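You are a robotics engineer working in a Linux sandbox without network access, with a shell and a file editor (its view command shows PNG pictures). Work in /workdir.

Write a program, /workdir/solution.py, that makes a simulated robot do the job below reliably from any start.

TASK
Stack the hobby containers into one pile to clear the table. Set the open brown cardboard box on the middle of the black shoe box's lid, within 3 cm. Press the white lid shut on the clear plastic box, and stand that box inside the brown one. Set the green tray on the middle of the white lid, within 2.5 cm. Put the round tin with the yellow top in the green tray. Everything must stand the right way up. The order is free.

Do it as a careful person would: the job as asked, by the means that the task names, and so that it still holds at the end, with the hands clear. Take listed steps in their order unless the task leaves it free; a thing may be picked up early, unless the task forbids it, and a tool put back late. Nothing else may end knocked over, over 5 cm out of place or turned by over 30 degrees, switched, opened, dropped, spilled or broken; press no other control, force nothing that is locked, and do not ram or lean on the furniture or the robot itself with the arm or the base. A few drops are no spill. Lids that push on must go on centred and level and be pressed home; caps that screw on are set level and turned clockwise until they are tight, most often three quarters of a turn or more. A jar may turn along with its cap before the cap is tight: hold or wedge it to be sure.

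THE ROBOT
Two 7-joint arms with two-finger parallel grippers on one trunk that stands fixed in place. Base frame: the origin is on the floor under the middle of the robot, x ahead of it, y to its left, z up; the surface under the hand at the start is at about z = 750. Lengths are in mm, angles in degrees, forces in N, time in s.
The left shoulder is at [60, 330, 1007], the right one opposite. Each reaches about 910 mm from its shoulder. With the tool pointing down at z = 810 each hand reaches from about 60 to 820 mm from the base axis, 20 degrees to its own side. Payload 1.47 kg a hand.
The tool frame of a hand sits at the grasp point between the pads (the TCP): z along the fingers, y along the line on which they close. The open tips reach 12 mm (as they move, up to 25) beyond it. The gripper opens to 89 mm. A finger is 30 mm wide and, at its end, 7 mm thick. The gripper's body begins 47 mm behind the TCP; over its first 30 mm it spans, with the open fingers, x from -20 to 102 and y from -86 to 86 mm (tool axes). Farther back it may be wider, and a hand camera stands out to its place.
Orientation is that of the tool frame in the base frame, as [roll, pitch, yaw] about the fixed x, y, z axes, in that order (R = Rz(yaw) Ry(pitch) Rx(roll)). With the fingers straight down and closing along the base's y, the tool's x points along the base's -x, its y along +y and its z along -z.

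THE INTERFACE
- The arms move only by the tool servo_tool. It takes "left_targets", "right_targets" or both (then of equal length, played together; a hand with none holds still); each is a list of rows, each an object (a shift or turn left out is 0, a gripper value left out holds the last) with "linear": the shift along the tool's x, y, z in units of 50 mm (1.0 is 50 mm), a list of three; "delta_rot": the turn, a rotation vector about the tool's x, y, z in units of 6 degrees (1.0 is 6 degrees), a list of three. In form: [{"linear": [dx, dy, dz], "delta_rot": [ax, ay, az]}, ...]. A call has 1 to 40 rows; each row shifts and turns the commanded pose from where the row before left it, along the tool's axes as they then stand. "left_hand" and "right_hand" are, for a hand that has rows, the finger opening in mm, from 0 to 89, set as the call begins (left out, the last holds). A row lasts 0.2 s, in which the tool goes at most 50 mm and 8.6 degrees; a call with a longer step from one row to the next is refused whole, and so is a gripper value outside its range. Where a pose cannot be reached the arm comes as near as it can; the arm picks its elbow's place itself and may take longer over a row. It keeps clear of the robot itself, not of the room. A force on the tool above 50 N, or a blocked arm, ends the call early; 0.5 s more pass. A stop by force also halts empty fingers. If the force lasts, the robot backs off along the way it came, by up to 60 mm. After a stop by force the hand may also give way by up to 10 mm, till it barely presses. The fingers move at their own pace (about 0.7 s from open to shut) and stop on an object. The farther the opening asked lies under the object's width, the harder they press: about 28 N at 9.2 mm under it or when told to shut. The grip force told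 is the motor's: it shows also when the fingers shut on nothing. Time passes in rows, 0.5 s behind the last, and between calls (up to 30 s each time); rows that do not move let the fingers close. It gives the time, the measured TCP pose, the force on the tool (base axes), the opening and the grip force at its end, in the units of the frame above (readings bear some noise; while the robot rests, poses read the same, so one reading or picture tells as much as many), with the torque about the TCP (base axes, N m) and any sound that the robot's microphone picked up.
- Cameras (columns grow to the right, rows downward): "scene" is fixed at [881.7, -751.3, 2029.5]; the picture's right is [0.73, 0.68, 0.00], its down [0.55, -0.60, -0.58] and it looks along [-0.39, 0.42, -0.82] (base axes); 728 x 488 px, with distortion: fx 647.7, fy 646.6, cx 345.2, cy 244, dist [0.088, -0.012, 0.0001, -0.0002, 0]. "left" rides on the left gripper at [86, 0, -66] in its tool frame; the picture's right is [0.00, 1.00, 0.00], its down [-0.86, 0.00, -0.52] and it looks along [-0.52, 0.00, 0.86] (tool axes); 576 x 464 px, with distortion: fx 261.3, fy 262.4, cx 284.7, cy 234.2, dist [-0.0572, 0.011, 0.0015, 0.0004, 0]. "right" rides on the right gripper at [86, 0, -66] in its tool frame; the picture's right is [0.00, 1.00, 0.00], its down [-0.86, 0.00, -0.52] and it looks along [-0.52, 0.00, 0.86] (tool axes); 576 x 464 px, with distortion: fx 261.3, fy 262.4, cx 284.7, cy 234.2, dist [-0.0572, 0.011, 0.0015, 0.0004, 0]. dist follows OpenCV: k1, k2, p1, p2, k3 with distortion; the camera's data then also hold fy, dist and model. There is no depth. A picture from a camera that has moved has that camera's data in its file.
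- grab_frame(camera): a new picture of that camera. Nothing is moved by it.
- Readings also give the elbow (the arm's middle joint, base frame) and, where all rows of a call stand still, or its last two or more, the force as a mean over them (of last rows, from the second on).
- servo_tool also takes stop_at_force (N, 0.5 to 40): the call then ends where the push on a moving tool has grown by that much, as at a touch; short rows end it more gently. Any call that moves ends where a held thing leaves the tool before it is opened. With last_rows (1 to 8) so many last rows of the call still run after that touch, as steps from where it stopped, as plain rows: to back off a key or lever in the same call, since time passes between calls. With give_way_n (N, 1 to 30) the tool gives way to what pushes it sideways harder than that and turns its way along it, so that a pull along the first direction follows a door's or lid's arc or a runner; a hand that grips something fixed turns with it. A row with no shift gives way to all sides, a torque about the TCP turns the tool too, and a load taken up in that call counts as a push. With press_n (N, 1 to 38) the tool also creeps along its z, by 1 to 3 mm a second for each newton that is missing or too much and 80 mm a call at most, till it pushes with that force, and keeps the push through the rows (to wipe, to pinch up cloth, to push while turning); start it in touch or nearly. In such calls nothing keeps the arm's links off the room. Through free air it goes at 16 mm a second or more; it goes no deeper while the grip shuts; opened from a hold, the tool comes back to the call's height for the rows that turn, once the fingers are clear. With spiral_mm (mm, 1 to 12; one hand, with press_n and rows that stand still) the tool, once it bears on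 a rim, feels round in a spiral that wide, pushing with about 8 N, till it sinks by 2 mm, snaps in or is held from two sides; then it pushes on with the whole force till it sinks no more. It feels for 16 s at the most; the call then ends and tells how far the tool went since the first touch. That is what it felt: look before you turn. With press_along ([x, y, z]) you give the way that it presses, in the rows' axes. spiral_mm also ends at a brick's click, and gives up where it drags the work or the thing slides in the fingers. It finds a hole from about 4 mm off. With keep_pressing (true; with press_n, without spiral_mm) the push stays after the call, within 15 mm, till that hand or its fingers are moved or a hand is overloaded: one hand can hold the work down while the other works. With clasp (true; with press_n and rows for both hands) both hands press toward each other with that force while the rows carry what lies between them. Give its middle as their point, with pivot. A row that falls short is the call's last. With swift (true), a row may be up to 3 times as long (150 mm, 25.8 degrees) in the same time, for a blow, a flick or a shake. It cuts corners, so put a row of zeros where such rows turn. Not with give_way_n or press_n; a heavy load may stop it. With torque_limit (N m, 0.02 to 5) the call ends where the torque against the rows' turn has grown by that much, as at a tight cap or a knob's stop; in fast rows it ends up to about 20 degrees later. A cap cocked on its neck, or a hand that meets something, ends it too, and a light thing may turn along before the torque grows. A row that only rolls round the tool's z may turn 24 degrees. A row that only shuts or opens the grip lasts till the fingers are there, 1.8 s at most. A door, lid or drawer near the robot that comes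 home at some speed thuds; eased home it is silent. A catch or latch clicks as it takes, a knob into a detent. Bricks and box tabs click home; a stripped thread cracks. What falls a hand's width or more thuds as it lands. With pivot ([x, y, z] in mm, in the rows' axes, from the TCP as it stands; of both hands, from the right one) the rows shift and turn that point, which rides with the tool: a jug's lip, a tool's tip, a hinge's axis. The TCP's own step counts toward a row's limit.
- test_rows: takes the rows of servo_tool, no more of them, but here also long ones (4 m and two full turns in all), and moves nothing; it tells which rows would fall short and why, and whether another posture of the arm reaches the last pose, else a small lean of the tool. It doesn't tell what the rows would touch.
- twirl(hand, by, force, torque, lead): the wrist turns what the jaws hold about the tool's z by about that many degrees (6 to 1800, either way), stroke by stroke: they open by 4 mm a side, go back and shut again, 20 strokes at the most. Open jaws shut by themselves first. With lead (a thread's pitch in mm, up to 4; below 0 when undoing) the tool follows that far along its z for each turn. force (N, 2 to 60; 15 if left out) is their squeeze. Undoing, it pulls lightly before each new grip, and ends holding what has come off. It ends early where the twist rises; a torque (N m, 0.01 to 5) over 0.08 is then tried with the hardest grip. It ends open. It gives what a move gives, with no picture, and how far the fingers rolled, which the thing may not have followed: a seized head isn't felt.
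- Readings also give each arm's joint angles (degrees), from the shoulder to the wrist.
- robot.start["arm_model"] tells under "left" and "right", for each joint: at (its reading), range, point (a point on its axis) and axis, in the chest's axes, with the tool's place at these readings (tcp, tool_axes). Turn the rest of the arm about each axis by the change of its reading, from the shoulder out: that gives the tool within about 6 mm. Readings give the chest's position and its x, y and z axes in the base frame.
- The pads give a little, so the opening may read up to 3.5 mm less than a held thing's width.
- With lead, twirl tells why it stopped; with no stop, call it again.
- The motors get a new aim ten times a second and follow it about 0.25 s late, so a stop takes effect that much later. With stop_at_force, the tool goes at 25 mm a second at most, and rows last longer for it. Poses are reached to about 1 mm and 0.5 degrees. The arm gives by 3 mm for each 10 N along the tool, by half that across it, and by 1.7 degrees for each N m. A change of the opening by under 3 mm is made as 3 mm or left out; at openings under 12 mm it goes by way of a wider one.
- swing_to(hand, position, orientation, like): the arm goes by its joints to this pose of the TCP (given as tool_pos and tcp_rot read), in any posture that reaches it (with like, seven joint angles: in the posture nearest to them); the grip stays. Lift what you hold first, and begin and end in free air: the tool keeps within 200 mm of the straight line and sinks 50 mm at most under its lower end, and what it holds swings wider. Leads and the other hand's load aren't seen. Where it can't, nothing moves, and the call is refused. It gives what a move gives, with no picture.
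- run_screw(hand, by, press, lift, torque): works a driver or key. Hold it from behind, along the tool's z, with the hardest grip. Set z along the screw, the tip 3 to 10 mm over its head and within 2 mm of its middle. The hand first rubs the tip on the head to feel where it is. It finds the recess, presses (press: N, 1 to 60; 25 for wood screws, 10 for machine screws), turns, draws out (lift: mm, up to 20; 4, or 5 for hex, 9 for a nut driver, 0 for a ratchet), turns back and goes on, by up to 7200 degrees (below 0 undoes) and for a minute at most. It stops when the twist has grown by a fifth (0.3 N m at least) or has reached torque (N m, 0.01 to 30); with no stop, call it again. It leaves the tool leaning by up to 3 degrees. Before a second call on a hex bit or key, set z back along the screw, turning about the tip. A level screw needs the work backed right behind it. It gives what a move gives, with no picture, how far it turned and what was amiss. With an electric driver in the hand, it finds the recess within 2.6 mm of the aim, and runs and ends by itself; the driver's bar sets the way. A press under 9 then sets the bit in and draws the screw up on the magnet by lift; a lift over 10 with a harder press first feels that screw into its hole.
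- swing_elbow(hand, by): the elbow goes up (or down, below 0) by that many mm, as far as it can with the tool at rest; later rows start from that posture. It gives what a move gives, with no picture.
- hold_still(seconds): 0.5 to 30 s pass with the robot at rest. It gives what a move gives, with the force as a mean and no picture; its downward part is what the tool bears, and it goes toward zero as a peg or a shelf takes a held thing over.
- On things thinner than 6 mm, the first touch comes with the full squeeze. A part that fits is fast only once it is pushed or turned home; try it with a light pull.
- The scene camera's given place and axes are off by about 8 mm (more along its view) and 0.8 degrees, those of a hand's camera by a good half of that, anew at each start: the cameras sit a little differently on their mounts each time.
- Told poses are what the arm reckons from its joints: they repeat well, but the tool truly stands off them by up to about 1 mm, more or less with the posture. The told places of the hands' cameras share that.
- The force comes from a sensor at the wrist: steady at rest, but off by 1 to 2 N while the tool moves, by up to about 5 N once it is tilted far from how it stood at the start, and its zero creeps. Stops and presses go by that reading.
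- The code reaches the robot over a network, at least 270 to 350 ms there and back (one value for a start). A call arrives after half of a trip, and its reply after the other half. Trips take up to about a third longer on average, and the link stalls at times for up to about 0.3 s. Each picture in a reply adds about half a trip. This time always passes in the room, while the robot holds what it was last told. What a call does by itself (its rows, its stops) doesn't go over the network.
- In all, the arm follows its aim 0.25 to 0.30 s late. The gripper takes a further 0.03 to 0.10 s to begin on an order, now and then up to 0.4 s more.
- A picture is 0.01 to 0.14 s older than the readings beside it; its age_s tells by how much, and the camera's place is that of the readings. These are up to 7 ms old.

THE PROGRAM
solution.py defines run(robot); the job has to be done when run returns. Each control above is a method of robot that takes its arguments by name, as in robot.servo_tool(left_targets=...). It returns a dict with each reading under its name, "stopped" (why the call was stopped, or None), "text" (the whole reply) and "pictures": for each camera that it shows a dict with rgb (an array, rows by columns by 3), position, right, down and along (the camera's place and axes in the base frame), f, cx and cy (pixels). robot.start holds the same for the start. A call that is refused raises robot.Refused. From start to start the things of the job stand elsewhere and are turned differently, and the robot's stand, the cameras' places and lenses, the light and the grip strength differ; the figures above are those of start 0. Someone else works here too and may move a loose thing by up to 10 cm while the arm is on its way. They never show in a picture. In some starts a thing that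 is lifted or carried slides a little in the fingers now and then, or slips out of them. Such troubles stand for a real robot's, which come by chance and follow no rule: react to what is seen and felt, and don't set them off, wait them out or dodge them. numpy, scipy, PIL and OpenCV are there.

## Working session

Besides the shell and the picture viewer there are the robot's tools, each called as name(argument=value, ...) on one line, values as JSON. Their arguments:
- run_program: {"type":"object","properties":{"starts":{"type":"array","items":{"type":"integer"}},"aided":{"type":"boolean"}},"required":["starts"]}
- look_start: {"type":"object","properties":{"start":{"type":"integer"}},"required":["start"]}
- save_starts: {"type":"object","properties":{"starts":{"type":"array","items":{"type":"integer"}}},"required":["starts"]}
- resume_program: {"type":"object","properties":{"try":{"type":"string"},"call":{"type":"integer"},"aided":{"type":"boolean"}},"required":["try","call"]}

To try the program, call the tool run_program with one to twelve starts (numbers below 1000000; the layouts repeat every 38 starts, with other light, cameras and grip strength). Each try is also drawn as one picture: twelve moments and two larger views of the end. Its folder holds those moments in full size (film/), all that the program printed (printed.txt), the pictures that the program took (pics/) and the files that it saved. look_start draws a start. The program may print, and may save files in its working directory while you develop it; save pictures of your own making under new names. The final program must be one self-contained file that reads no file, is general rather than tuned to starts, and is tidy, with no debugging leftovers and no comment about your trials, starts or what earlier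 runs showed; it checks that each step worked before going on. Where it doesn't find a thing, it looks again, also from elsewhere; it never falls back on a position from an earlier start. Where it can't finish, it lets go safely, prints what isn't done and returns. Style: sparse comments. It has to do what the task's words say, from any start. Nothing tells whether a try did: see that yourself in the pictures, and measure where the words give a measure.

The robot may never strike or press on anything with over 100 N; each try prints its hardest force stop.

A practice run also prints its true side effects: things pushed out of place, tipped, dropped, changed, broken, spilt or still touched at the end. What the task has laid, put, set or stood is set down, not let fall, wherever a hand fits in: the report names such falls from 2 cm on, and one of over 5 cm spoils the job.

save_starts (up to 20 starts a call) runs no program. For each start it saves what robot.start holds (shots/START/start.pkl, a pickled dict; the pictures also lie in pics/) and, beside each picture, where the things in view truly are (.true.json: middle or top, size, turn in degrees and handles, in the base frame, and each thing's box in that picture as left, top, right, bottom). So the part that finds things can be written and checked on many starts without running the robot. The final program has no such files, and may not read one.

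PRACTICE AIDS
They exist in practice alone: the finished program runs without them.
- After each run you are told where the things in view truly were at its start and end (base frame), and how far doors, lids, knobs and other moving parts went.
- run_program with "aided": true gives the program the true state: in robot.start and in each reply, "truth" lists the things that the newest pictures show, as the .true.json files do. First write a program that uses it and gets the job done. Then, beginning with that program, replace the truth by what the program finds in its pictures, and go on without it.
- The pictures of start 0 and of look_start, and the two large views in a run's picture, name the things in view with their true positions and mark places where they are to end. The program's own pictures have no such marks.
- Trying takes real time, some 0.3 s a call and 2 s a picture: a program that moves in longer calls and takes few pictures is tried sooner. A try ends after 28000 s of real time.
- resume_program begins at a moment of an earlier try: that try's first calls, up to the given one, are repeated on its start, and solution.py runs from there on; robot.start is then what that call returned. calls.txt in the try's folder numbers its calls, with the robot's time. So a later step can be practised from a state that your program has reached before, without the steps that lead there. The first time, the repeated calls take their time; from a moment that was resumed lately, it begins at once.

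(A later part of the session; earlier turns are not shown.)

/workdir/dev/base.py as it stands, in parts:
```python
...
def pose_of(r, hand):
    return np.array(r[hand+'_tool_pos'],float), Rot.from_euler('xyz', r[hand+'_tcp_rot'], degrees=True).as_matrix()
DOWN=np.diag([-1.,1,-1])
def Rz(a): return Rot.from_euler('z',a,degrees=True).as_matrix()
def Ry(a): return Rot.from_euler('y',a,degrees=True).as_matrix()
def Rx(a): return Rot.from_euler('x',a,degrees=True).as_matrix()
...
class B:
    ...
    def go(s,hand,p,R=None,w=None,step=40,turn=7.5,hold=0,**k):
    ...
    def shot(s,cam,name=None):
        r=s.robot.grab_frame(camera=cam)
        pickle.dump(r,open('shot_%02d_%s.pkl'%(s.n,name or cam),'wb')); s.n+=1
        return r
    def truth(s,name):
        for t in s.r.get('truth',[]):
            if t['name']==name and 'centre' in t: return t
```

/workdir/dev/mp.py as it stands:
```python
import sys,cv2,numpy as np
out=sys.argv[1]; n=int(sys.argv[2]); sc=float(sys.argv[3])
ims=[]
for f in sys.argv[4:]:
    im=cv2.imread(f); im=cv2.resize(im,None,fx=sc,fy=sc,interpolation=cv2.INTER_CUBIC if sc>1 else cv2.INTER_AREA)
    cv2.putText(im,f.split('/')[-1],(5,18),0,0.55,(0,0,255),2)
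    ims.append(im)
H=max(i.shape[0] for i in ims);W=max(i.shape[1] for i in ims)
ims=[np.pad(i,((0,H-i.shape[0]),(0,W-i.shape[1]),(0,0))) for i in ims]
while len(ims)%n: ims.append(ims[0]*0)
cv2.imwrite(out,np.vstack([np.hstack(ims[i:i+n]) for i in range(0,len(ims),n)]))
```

run_program(starts=[0], aided=true)

```text
start 0: the program ran to its end; ended at 102 s after 58 calls; force stops 0; side effects: none; picture: runs/004_start0/film.png
truly, at the start (base frame, mm): kit box middle [369.0, 424.0, 768.0], turned 103.0 degrees; box lid middle [390.0, 50.0, 852.0], turned 0.0 degrees; lidded parts box middle [393.0, -473.0, 780.0], turned -141.0 degrees; kit box top [369.0, 424.0, 751.0], turned 103.0 degrees; parts tray middle [649.0, -155.0, 758.0], turned 0.0 degrees; lid middle [460.0, -180.0, 763.0], turned -90.0 degrees; tin of beeswax middle [478.0, 223.0, 762.0], turned -74.0 degrees; parts tray top [649.0, -155.0, 751.0], turned 0.0 degrees; shoe box middle [390.0, 50.0, 808.0], turned 0.0 degrees; plywood sheet middle [675.0, -335.0, 751.0], turned -8.0 degrees; hub disc middle [716.0, -305.0, 751.0], turned -8.0 degrees; front bumper middle [593.0, 27.0, 751.0], turned -12.0 degrees; spoked wheel middle [654.0, -82.0, 751.0], turned 6.0 degrees; side panel middle [685.0, 140.0, 807.0], turned 18.0 degrees; rear bumper middle [617.0, 60.0, 751.0], turned -49.0 degrees; hub disc middle [636.0, 83.0, 751.0], turned -25.0 degrees
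truly, at the end (base frame, mm): kit box middle [369.0, 424.0, 768.0], turned 103.0 degrees; box lid middle [390.0, 50.0, 852.0], turned 0.0 degrees; lidded parts box middle [393.0, -473.0, 780.0], turned -141.0 degrees; kit box top [369.0, 424.0, 751.0], turned 103.0 degrees; parts tray middle [649.0, -155.0, 758.0], turned 0.0 degrees; lid middle [462.0, -180.0, 763.0], turned -90.0 degrees; tin of beeswax middle [478.0, 223.0, 762.0], turned -74.0 degrees; parts tray top [649.0, -155.0, 751.0], turned 0.0 degrees; plywood sheet middle [675.0, -335.0, 751.0], turned -8.0 degrees; spoked wheel middle [654.0, -82.0, 751.0], turned 6.0 degrees; hub disc middle [716.0, -305.0, 751.0], turned -8.0 degrees; axle bar middle [633.0, -20.0, 751.0], turned -80.0 degrees; spoked wheel middle [703.0, -82.0, 751.0], turned 10.0 degrees; shoe box middle [390.0, 50.0, 808.0], turned 0.0 degrees; front bumper middle [593.0, 27.0, 751.0], turned -12.0 degrees; floor plate middle [697.0, -49.0, 754.0], turned -123.0 degrees
t 72.0 1.1
go right [ 460 -255  830] -> [459.5, -254.9, 829.8] [-180.0, -0.1, -180.0] F [-0.1, 0.1, 0.0] M [-0.01, -0.02, -0.01] w 0.0 22.9 stop None [] t 73.5 1.53
go right [ 460 -255  810] -> [459.6, -254.9, 809.7] [-179.9, -0.1, 179.9] F [-0.5, -0.2, -0.1] M [0.03, -0.06, -0.01] w 0.0 22.7 stop None [] t 74.6 1.22
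go right [ 460 -255  770] -> [459.8, -256.0, 791.7] [-179.9, 0.0, 179.9] F [0.0, -0.3, -0.1] M [0.04, -0.01, -0.01] w 0.0 23.1 stop stopped in row 11 (right hand): the force on the tool changed by as much as was asked; the commanded pose now lies on the row's line, as far along as the tool got [] t 77.7 3.53
TOUCH 460 -255 w 0.0 z 791.7 F [0.0, -0.3, -0.1] stopped in row 11 (right hand): the force on the tool changed by as much as was asked; the commanded pose now lies on the row's line, as far along as the tool got
go right [ 460 -255  810] -> [459.2, -254.1, 810.1] [179.8, 0.4, 180.0] F [-0.3, -0.1, -0.1] M [0.02, -0.04, -0.01] w 0.0 22.5 stop None [] t 78.7 1.65
go right [ 460 -255  830] -> [460.5, -256.0, 829.6] [-179.9, 0.0, 179.9] F [0.1, -0.5, -0.2] M [0.07, 0.01, -0.01] w 0.0 22.9 stop None [] t 79.8 1.16
go right [ 380 -150  830] -> [380.0, -149.0, 830.3] [-179.9, 0.0, 179.7] F [-0.3, -0.6, -0.3] M [0.09, -0.03, 0.01] w 88.8 0.0 stop None [] t 81.4 1.62
go right [ 380 -170  790] -> [380.0, -170.0, 790.3] [179.6, 34.9, 180.0] F [-0.6, 0.0, 0.0] M [0.01, -0.08, 0.01] w 88.8 0.1 stop None [] t 83.3 2.94
go right [ 380 -250  790] -> [379.7, -250.0, 790.0] [-179.8, 34.9, -179.8] F [-0.9, -0.6, -0.5] M [0.07, -0.13, 0.05] w 88.8 0.1 stop None [] t 85.2 1.56
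go right [ 380 -270  880] -> [380.3, -269.4, 880.2] [179.9, 0.0, 179.8] F [-0.2, 0.0, 0.0] M [0.0, -0.02, -0.01] w 88.8 0.0 stop None [] t 87.8 2.0
go right [ 400 -270  900] -> [400.3, -270.8, 899.6] [179.9, 0.0, 90.1] F [0.0, -0.1, -0.2] M [0.02, 0.0, -0.01] w 88.8 0.1 stop None [] t 91.1 3.02
go right [ 460 -270  950] -> [460.2, -268.8, 950.3] [-180.0, 0.2, 0.2] F [-0.1, -0.2, -0.1] M [0.03, -0.02, -0.01] w 88.8 0.1 stop None [] t 94.5 3.92
go right [ 460 -300  900] -> [459.2, -300.7, 899.1] [179.7, 0.0, -90.2] F [0.0, -0.3, 0.1] M [0.05, 0.0, -0.01] w 88.8 0.1 stop None [] t 98.0 2.99
go right [ 460 -290  800] -> [462.1, -290.6, 800.3] [-179.6, 25.0, -90.0] F [0.1, -1.1, 0.9] M [0.13, 0.04, -0.01] w 88.8 0.1 stop None [] t 99.7 1.71
go right [ 460 -250  830] -> [459.2, -249.5, 829.9] [-179.9, -0.1, -89.9] F [-0.2, -0.6, 0.0] M [0.09, -0.03, -0.02] w 88.8 0.0 stop None [] t 101.8 1.61
```

```bash
cd /workdir && grep TOUCH runs/004_start0/printed.txt | cut -c1-100;  python3 dev/mp.py dev/m.png 2 1.5 $(ls runs/004_start0/pics/*.png | grep -v 000_ | grep -v scene)
```

```text
TOUCH 300 -250 w 88.8 z 762.2 F [0.2, 0.3, 0.6] stopped in row 17 (right hand): the force on the too
TOUCH 300 -250 w 60.1 z 771.0 F [-0.1, 0.2, 0.7] stopped in row 11 (right hand): the force on the to
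TOUCH 300 -250 w 40.0 z 774.2 F [0.0, -0.3, 1.1] stopped in row 10 (right hand): the force on the to
TOUCH 300 -250 w 24.8 z 775.2 F [0.0, -0.1, -0.2] stopped in row 9 (right hand): the force on the to
TOUCH 300 -250 w 14.8 z 775.1 F [-0.1, -0.3, 1.0] stopped in row 10 (right hand): the force on the t
TOUCH 300 -250 w 0.0 z 774.3 F [-0.2, -0.5, 1.8] stopped in row 10 (right hand): the force on the to
TOUCH 460 -180 w 0.0 z 792.7 F [0.0, -0.3, 0.3] stopped in row 11 (right hand): the force on the too
TOUCH 460 -220 w 0.0 z 790.2 F [0.2, -0.1, 0.5] stopped in row 12 (right hand): the force on the too
TOUCH 460 -140 w 0.0 z 795.0 F [-0.1, -0.1, 0.2] stopped in row 9 (right hand): the force on the too
TOUCH 402 -180 w 0.0 z 795.2 F [-0.6, -0.3, 0.8] stopped in row 10 (right hand): the force on the to
TOUCH 460 -255 w 0.0 z 791.7 F [0.0, -0.3, -0.1] stopped in row 11 (right hand): the force on the to
```

View /workdir/dev/m.png

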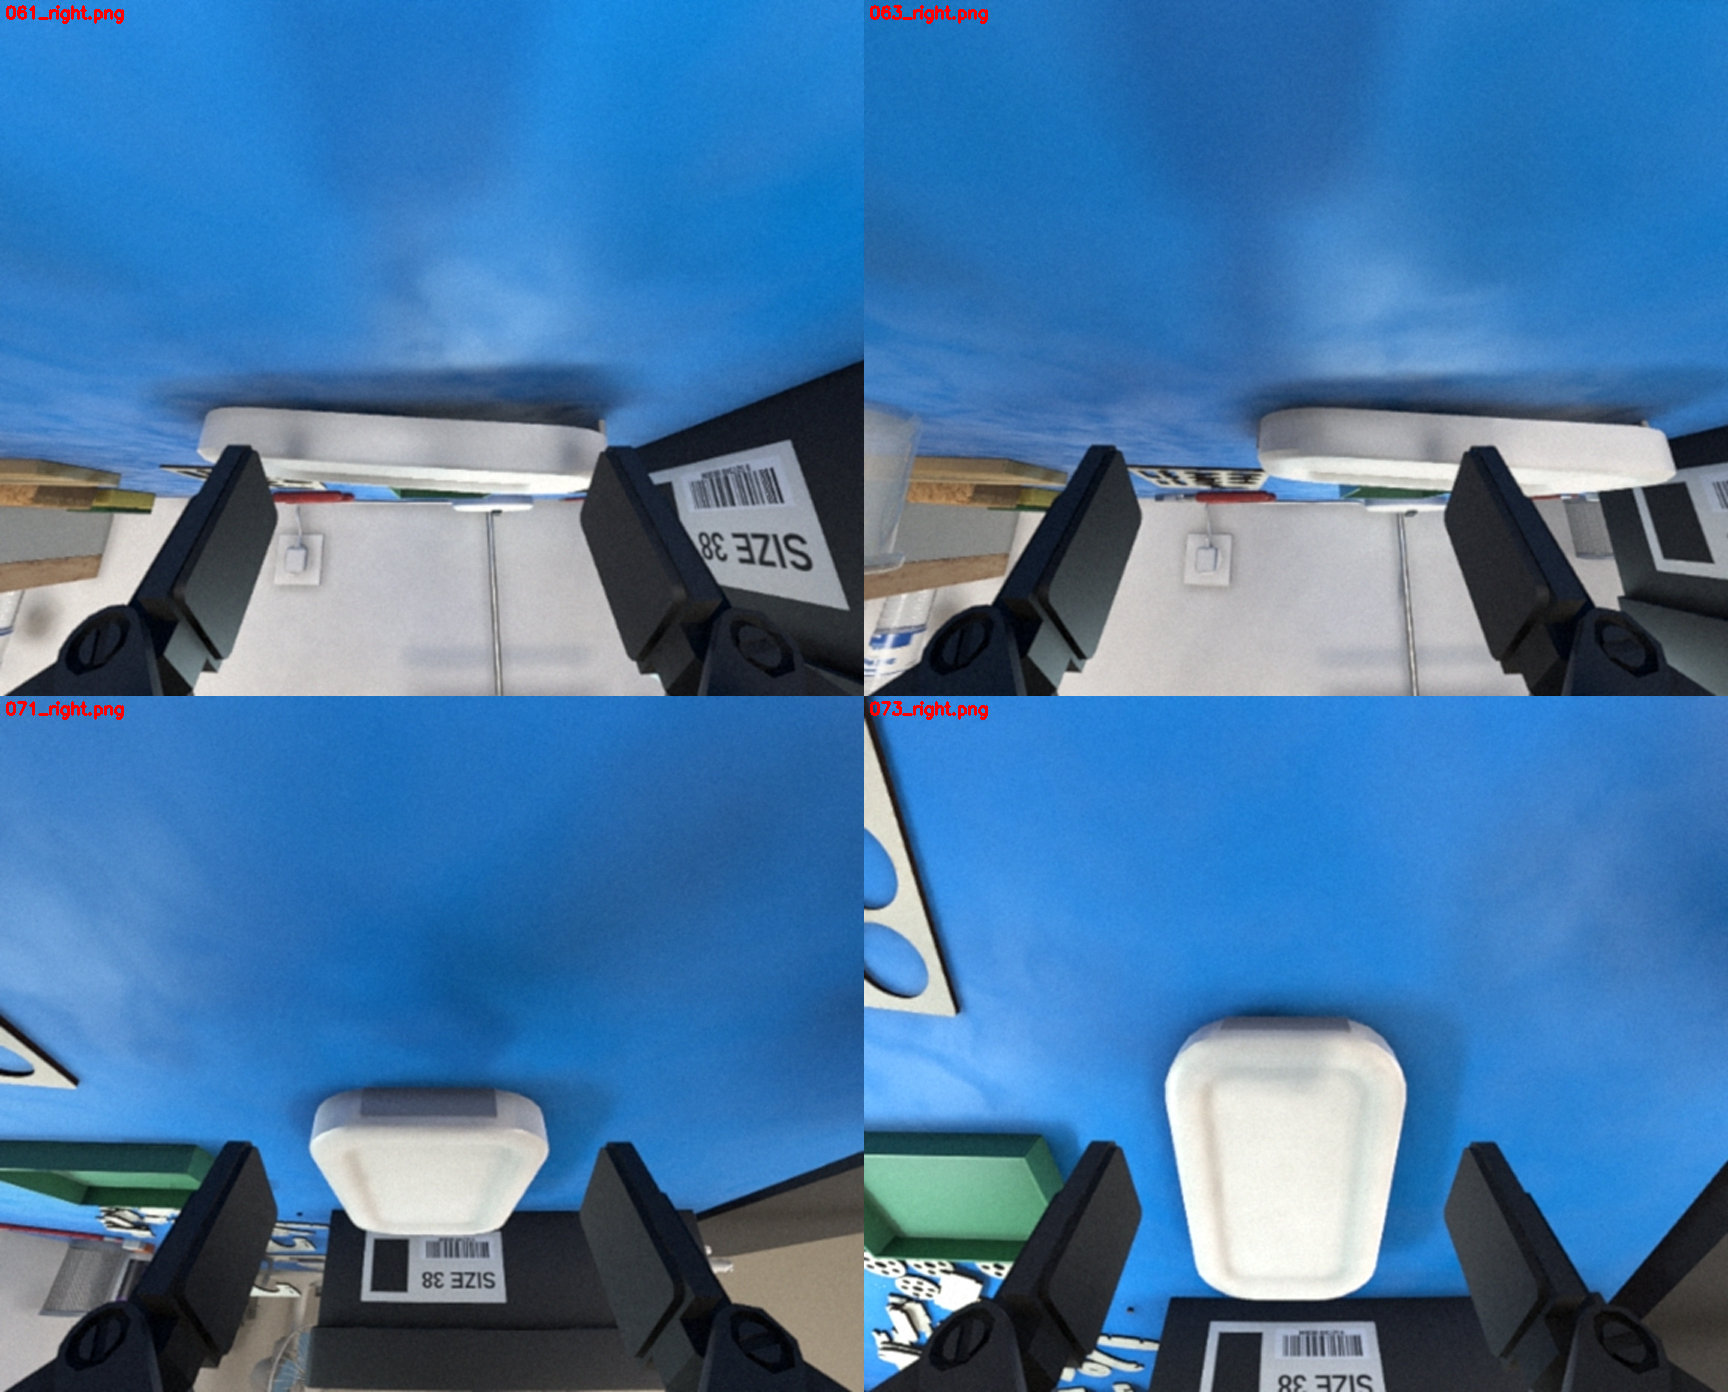

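```bash
cd /workdir && cat > dev/e3.py <<'E'
def T(b,name,cam='right'):
    r=b.shot(cam)
    for t in r['truth']:
        if t['name']==name: print('TRUE',t)
def run(robot):
    b=B(robot)
    b.go('right',[420,-270,1000],Rz(-90)@DOWN)
    R=Rx(3.3)@Rz(-90)@DOWN
    b.go('right',[419,-180,850],R,w=36)
    b.go('right',[419,-180,802],R,hold=2)
    r=b.go('right',[419,-180,785],R,step=1,stop_at_force=2)
    T(b,'lid')
    p,_=pose_of(r,'right')
    r=robot.servo_tool(right_targets=[{'linear':[0,0,0]}]*5,right_hand=0); b.r=r
    print(r['text'])
    T(b,'lid')
    b.go('right',[419,-180,820],R,step=5)
    T(b,'lid')
    b.go('right',[419,-200,960],Rz(-90)@DOWN,step=20)
    T(b,'lid')
    b.go('left',[440,50,1000],Rz(0)@DOWN)
    b.go('left',[460,50,1000],Rz(90)@DOWN)
    b.go('left',[460,50,1000],Rz(180)@DOWN)
    b.go('left',[460,20,1000],Rz(270)@DOWN)
    b.go('right',[419,-200,1000],Rz(-90)@DOWN,step=20)
    b.go('left',[460,0,990],Rz(270)@DOWN@Ry(-60))
    T(b,'lid','left')
    b.go('right',[480,-200,1000],Rz(-180)@DOWN,step=20)
    T(b,'lid','left')
    b.go('right',[480,-200,1060],Rz(-180)@DOWN,step=20)
    T(b,'lid','left')
    b.go('right',[500,-200,1000],Rz(-270)@DOWN,step=20)
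    T(b,'lid','left')
    T(b,'lid','right')
E
cat dev/base.py dev/e3.py > solution.py
```

```text
(no output)
```

run_program(starts=[0], aided=true)

```text
start 0: the program ran to its end; ended at 45 s after 25 calls; force stops 0; side effects: none; picture: runs/005_start0/film.png
truly, at the start (base frame, mm): kit box middle [369.0, 424.0, 768.0], turned 103.0 degrees; box lid middle [390.0, 50.0, 852.0], turned 0.0 degrees; lidded parts box middle [393.0, -473.0, 780.0], turned -141.0 degrees; kit box top [369.0, 424.0, 751.0], turned 103.0 degrees; parts tray middle [649.0, -155.0, 758.0], turned 0.0 degrees; lid middle [460.0, -180.0, 763.0], turned -90.0 degrees; tin of beeswax middle [478.0, 223.0, 762.0], turned -74.0 degrees; parts tray top [649.0, -155.0, 751.0], turned 0.0 degrees; shoe box middle [390.0, 50.0, 808.0], turned 0.0 degrees; plywood sheet middle [675.0, -335.0, 751.0], turned -8.0 degrees; hub disc middle [716.0, -305.0, 751.0], turned -8.0 degrees; front bumper middle [593.0, 27.0, 751.0], turned -12.0 degrees; spoked wheel middle [654.0, -82.0, 751.0], turned 6.0 degrees; side panel middle [685.0, 140.0, 807.0], turned 18.0 degrees; rear bumper middle [617.0, 60.0, 751.0], turned -49.0 degrees; hub disc middle [636.0, 83.0, 751.0], turned -25.0 degrees
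truly, at the end (base frame, mm): kit box middle [369.0, 424.0, 768.0], turned 103.0 degrees; box lid middle [390.0, 50.0, 852.0], turned 0.0 degrees; lidded parts box middle [393.0, -473.0, 780.0], turned -141.0 degrees; parts tray middle [649.0, -155.0, 758.0], turned 0.0 degrees; lid middle [446.0, -177.0, 763.0], turned -86.0 degrees; tin of beeswax middle [478.0, 223.0, 762.0], turned -74.0 degrees; parts tray top [649.0, -155.0, 751.0], turned 0.0 degrees; shoe box middle [390.0, 50.0, 808.0], turned 0.0 degrees; front bumper middle [593.0, 27.0, 751.0], turned -12.0 degrees; rear bumper middle [617.0, 60.0, 751.0], turned -49.0 degrees; axle bar middle [633.0, -20.0, 751.0], turned -80.0 degrees; hub disc middle [644.0, 22.0, 751.0], turned -132.0 degrees; hub disc middle [636.0, 83.0, 751.0], turned -25.0 degrees; nose panel middle [662.0, -10.0, 751.0], turned -101.0 degrees; spoked wheel middle [654.0, -82.0, 751.0], turned 6.0 degrees; side panel middle [685.0, 140.0, 807.0], turned 18.0 degrees
180.0, 790.0], 'size': [170.0, 98.0, 17.0], 'yaw': -90.0, 'tilt': 3, 'foot_top_z': [777.0, 803.0]}
go right [ 419 -200  960] -> [419.3, -189.2, 887.7] [179.7, -1.8, 89.6] F [-0.2, -0.1, 0.2] M [0.03, -0.03, -0.01] w 0.0 23.0 stop stopped in row 4 (right hand): the held thing left the tool; the commanded pose is now the measured one [] t 16.9 2.24
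TRUE {'name': 'lid', 'centre': [446.0, -177.0, 763.0], 'size': [170.0, 98.0, 17.0], 'yaw': -86.0, 'tilt': 3, 'foot_top_z': [750.0, 777.0]}
go left [ 440   50 1000] -> [439.9, 50.3, 1000.4] [-180.0, 0.0, 180.0] F [0.0, 0.0, 0.3] M [0.0, -0.01, 0.0] w 88.8 0.0 stop None [] t 19.1 1.88
go left [ 460   50 1000] -> [460.3, 49.9, 999.4] [179.8, 0.0, -89.6] F [-0.2, 0.0, -0.1] M [-0.01, -0.03, -0.01] w 88.8 0.0 stop None [] t 22.3 3.25
go left [ 460   50 1000] -> [459.6, 49.7, 1000.1] [-179.8, 0.0, -0.2] F [0.2, 0.1, 0.0] M [-0.01, 0.03, -0.01] w 88.8 0.1 stop None [] t 25.6 3.45
go left [ 460   20 1000] -> [460.0, 20.1, 999.8] [179.8, -0.1, 90.0] F [-0.3, 0.2, 0.0] M [-0.02, -0.03, 0.0] w 88.8 0.1 stop None [] t 29.0 3.34
go right [ 419 -200 1000] -> [418.6, -200.6, 1000.9] [179.7, -0.2, 89.8] F [0.0, 0.3, 0.0] M [-0.03, 0.0, 0.0] w 0.0 23.0 stop None [] t 31.1 2.3
go left [460   0 990] -> [461.0, 0.5, 990.2] [-180.0, 60.3, 90.0] F [-0.2, 0.8, 0.2] M [-0.02, -0.07, 0.0] w 88.8 0.1 stop None [] t 33.8 2.63
TRUE {'name': 'lid', 'centre': [446.0, -177.0, 763.0], 'size': [170.0, 98.0, 17.0], 'yaw': -86.0, 'tilt': 3, 'foot_top_z': [750.0, 777.0]}
go right [ 480 -200 1000] -> [480.5, -199.2, 999.7] [179.9, 0.2, 0.2] F [-0.2, 0.0, 0.1] M [0.0, -0.03, 0.0] w 0.0 22.7 stop None [] t 37.5 3.6
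TRUE {'name': 'lid', 'centre': [446.0, -177.0, 763.0], 'size': [170.0, 98.0, 17.0], 'yaw': -86.0, 'tilt': 3, 'foot_top_z': [750.0, 777.0]}
go right [ 480 -200 1060] -> [479.2, -200.1, 1060.7] [-179.9, 0.0, -0.1] F [0.0, -0.3, -0.1] M [0.03, 0.0, 0.0] w 0.0 23.1 stop None [] t 39.6 1.83
TRUE {'name': 'lid', 'centre': [446.0, -177.0, 763.0], 'size': [170.0, 98.0, 17.0], 'yaw': -86.0, 'tilt': 3, 'foot_top_z': [750.0, 777.0]}
go right [ 500 -200 1000] -> [500.5, -200.1, 999.4] [180.0, -0.1, -90.0] F [0.0, -0.4, 0.2] M [0.05, -0.01, 0.0] w 0.0 22.3 stop None [] t 43.4 3.52
TRUE {'name': 'lid', 'centre': [446.0, -177.0, 763.0], 'size': [170.0, 98.0, 17.0], 'yaw': -86.0, 'tilt': 3, 'foot_top_z': [750.0, 777.0]}
TRUE {'name': 'lid', 'centre': [446.0, -177.0, 763.0], 'size': [170.0, 98.0, 17.0], 'yaw': -86.0, 'tilt': 3, 'foot_top_z': [750.0, 777.0]}
```

```bash
cd /workdir && head -34 runs/005_start0/printed.txt | cut -c1-260;  python3 dev/mp.py dev/m.png 2 1.2 $(ls runs/005_start0/pics/*.png | grep -v 000_ | grep -v scene | head -4)
```

```text
go right [ 420 -270 1000] -> [419.9, -269.5, 999.3] [-179.9, 0.0, 90.0] F [0.1, 0.0, 0.1] M [0.0, 0.01, 0.0] w 88.8 0.1 stop None [] t 3.1 2.78
go right [ 419 -180  850] -> [419.6, -180.5, 850.8] [-179.9, -3.1, 89.8] F [0.4, 0.0, 0.2] M [0.0, 0.05, -0.01] w 36.0 0.0 stop None [] t 5.1 1.69
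go right [ 419 -180  802] -> [418.7, -179.4, 801.7] [179.8, -3.5, 90.2] F [0.0, -0.2, 0.3] M [0.02, 0.0, 0.0] w 36.0 0.1 stop None [] t 6.7 1.63
go right [ 419 -180  785] -> [418.7, -180.0, 792.6] [179.8, -3.5, 90.2] F [0.1, 0.2, 0.3] M [-0.02, 0.01, 0.0] w 36.0 0.1 stop stopped in row 11 (right hand): the force on the tool changed by as much as was asked; the commanded pose now lies on the row's line,
TRUE {'name': 'lid', 'centre': [460.0, -180.0, 763.0], 'size': [170.0, 98.0, 17.0], 'yaw': -90.0, 'tilt': 3, 'foot_top_z': [750.0, 777.0]}
time_s: 12.2
left_tool_pos: [383.4, 79.3, 1119.6]
left_tcp_rot: [-180.0, 0.0, 180.0]
left_wrist_force: [0.1, 0.3, 0.0]
left_mean force: [0.02, 0.11, -0.11]
left_moment: [-0.04, 0.01, -0.01]
left_gripper_width: 88.8
left_grip_force: 0.1
left_joint angles: [36.0, -12.6, 1.6, 105.2, 0.3, 87.4, -142.6]
left_elbow: [48.9, 336.0, 1304.0]
right_tool_pos: [418.6, -180.1, 793.1]
right_tcp_rot: [179.8, -3.6, 90.2]
right_wrist_force: [-0.3, -0.6, 2.5]
right_mean force: [-0.15, -0.13, 1.9]
right_moment: [-0.16, -0.02, -0.07]
right_gripper_width: 12.0
right_grip_force: 27.7
right_joint angles: [76.9, 5.8, -54.1, 146.6, 16.4, 29.4, -81.4]
right_elbow: [115.0, -280.9, 1295.0]
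right joints allow a turn about the tool's z of: [290.0, -90.0]
chest position: [0.0, 0.1, 1007.1]
chest axes: [[1.0, 0.0, 0.0], [0.0, 1.0, 0.0], [0.0, 0.0, 1.0]]
TRUE {'name': 'lid', 'centre': [462.0, -180.0, 764.0], 'size': [170.0, 98.0, 17.0], 'yaw': -90.0, 'tilt': 4, 'foot_top_z': [750.0, 778.0]}
go right [ 419 -180  820] -> [419.1, -180.0, 819.4] [-179.9, -3.2, 90.1] F [0.2, -0.4, -0.3] M [0.05, 0.04, 0.01] w 12.0 27.2 stop None [] t 14.9 3.27
TRUE {'name': 'lid', 'centre': [462.0, -180.0, 790.0], 'size': [170.0, 98.0, 17.0], 'yaw': -90.0, 'tilt': 3, 'foot_top_z': [777.0, 803.0]}
go right [ 419 -200  960] -> [419.3, -189.2, 887.7] [179.7, -1.8, 89.6] F [-0.2, -0.1, 0.2] M [0.03, -0.03, -0.01] w 0.0 23.0 stop stopped in row 4 (right hand): the held thing left the tool; the commanded pose is now the measured one [] t 16.9 2.24
TRUE {'name': 'lid', 'centre': [446.0, -177.0, 763.0], 'size': [170.0, 98.0, 17.0], 'yaw': -86.0, 'tilt': 3, 'foot_top_z': [750.0, 777.0]}
go left [ 440   50 1000] -> [439.9, 50.3, 1000.4] [-180.0, 0.0, 180.0] F [0.0, 0.0, 0.3] M [0.0, -0.01, 0.0] w 88.8 0.0 stop None [] t 19.1 1.88
go left [ 460   50 1000] -> [460.3, 49.9, 999.4] [179.8, 0.0, -89.6] F [-0.2, 0.0, -0.1] M [-0.01, -0.03, -0.01] w 88.8 0.0 stop None [] t 22.3 3.25
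```

View /workdir/dev/m.png

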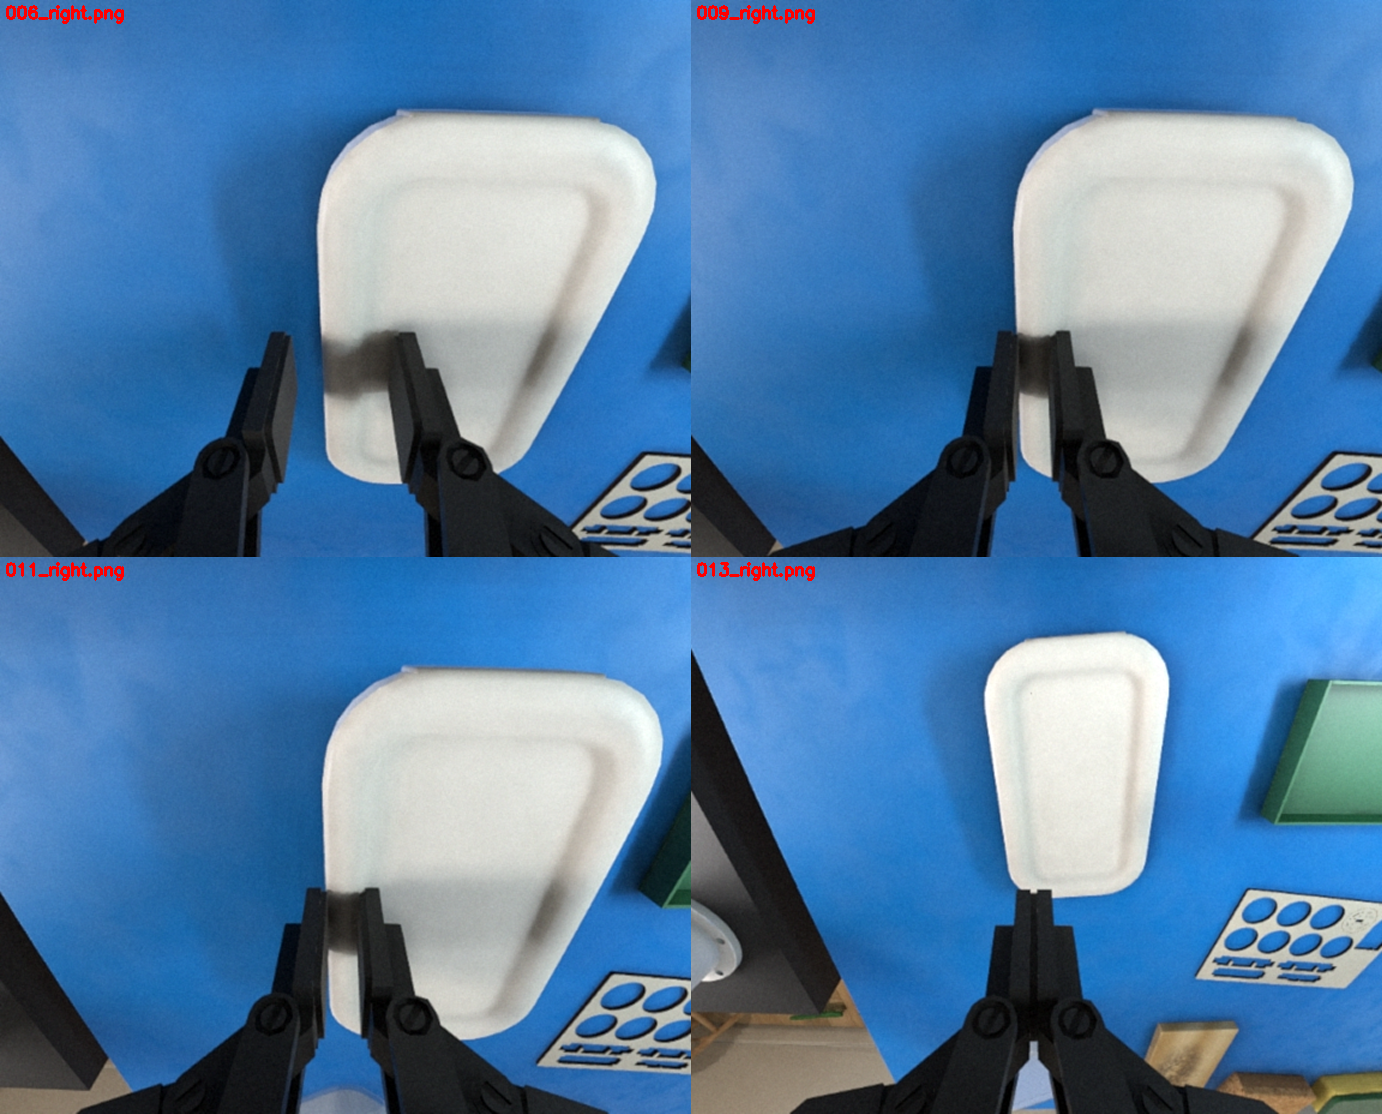

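```bash
cd /workdir && cat > dev/e4.py <<'E'
def T(b,name,cam='right'):
    r=b.shot(cam)
    for t in r['truth']:
        if t['name']==name: print('TRUE',t)
def run(robot):
    b=B(robot)
    L=b.truth('lid'); x,y,_=L['centre']; x-=43
    b.go('right',[420,-270,1000],Rz(-90)@DOWN)
    R=Rx(3.3)@Rz(-90)@DOWN
    b.go('right',[x,y,850],R,w=30)
    b.go('right',[x,y,800],R,hold=2)
    r=b.go('right',[x,y,785],R,step=1,stop_at_force=2)
    r=robot.servo_tool(right_targets=[{'linear':[0,0,0]}]*5,right_hand=0); b.r=r
    print(r['right_gripper_width'],r['right_wrist_force'],r['right_tool_pos'])
    T(b,'lid')
    b.go('right',[x,y,805],R,step=3)
    T(b,'lid')
    b.r=robot.hold_still(seconds=15); print(b.r['right_gripper_width'],b.r['right_mean force'])
    T(b,'lid')
    for st in (5,10,20,40):
        r=b.go('right',[x,y,900],R,step=st)
        if r['stopped']: break
        T(b,'lid')
        r=b.go('right',[x,y,805],R,step=st)
        if r['stopped']: break
    T(b,'lid')
E
cat dev/base.py dev/e4.py > solution.py
```

```text
(no output)
```

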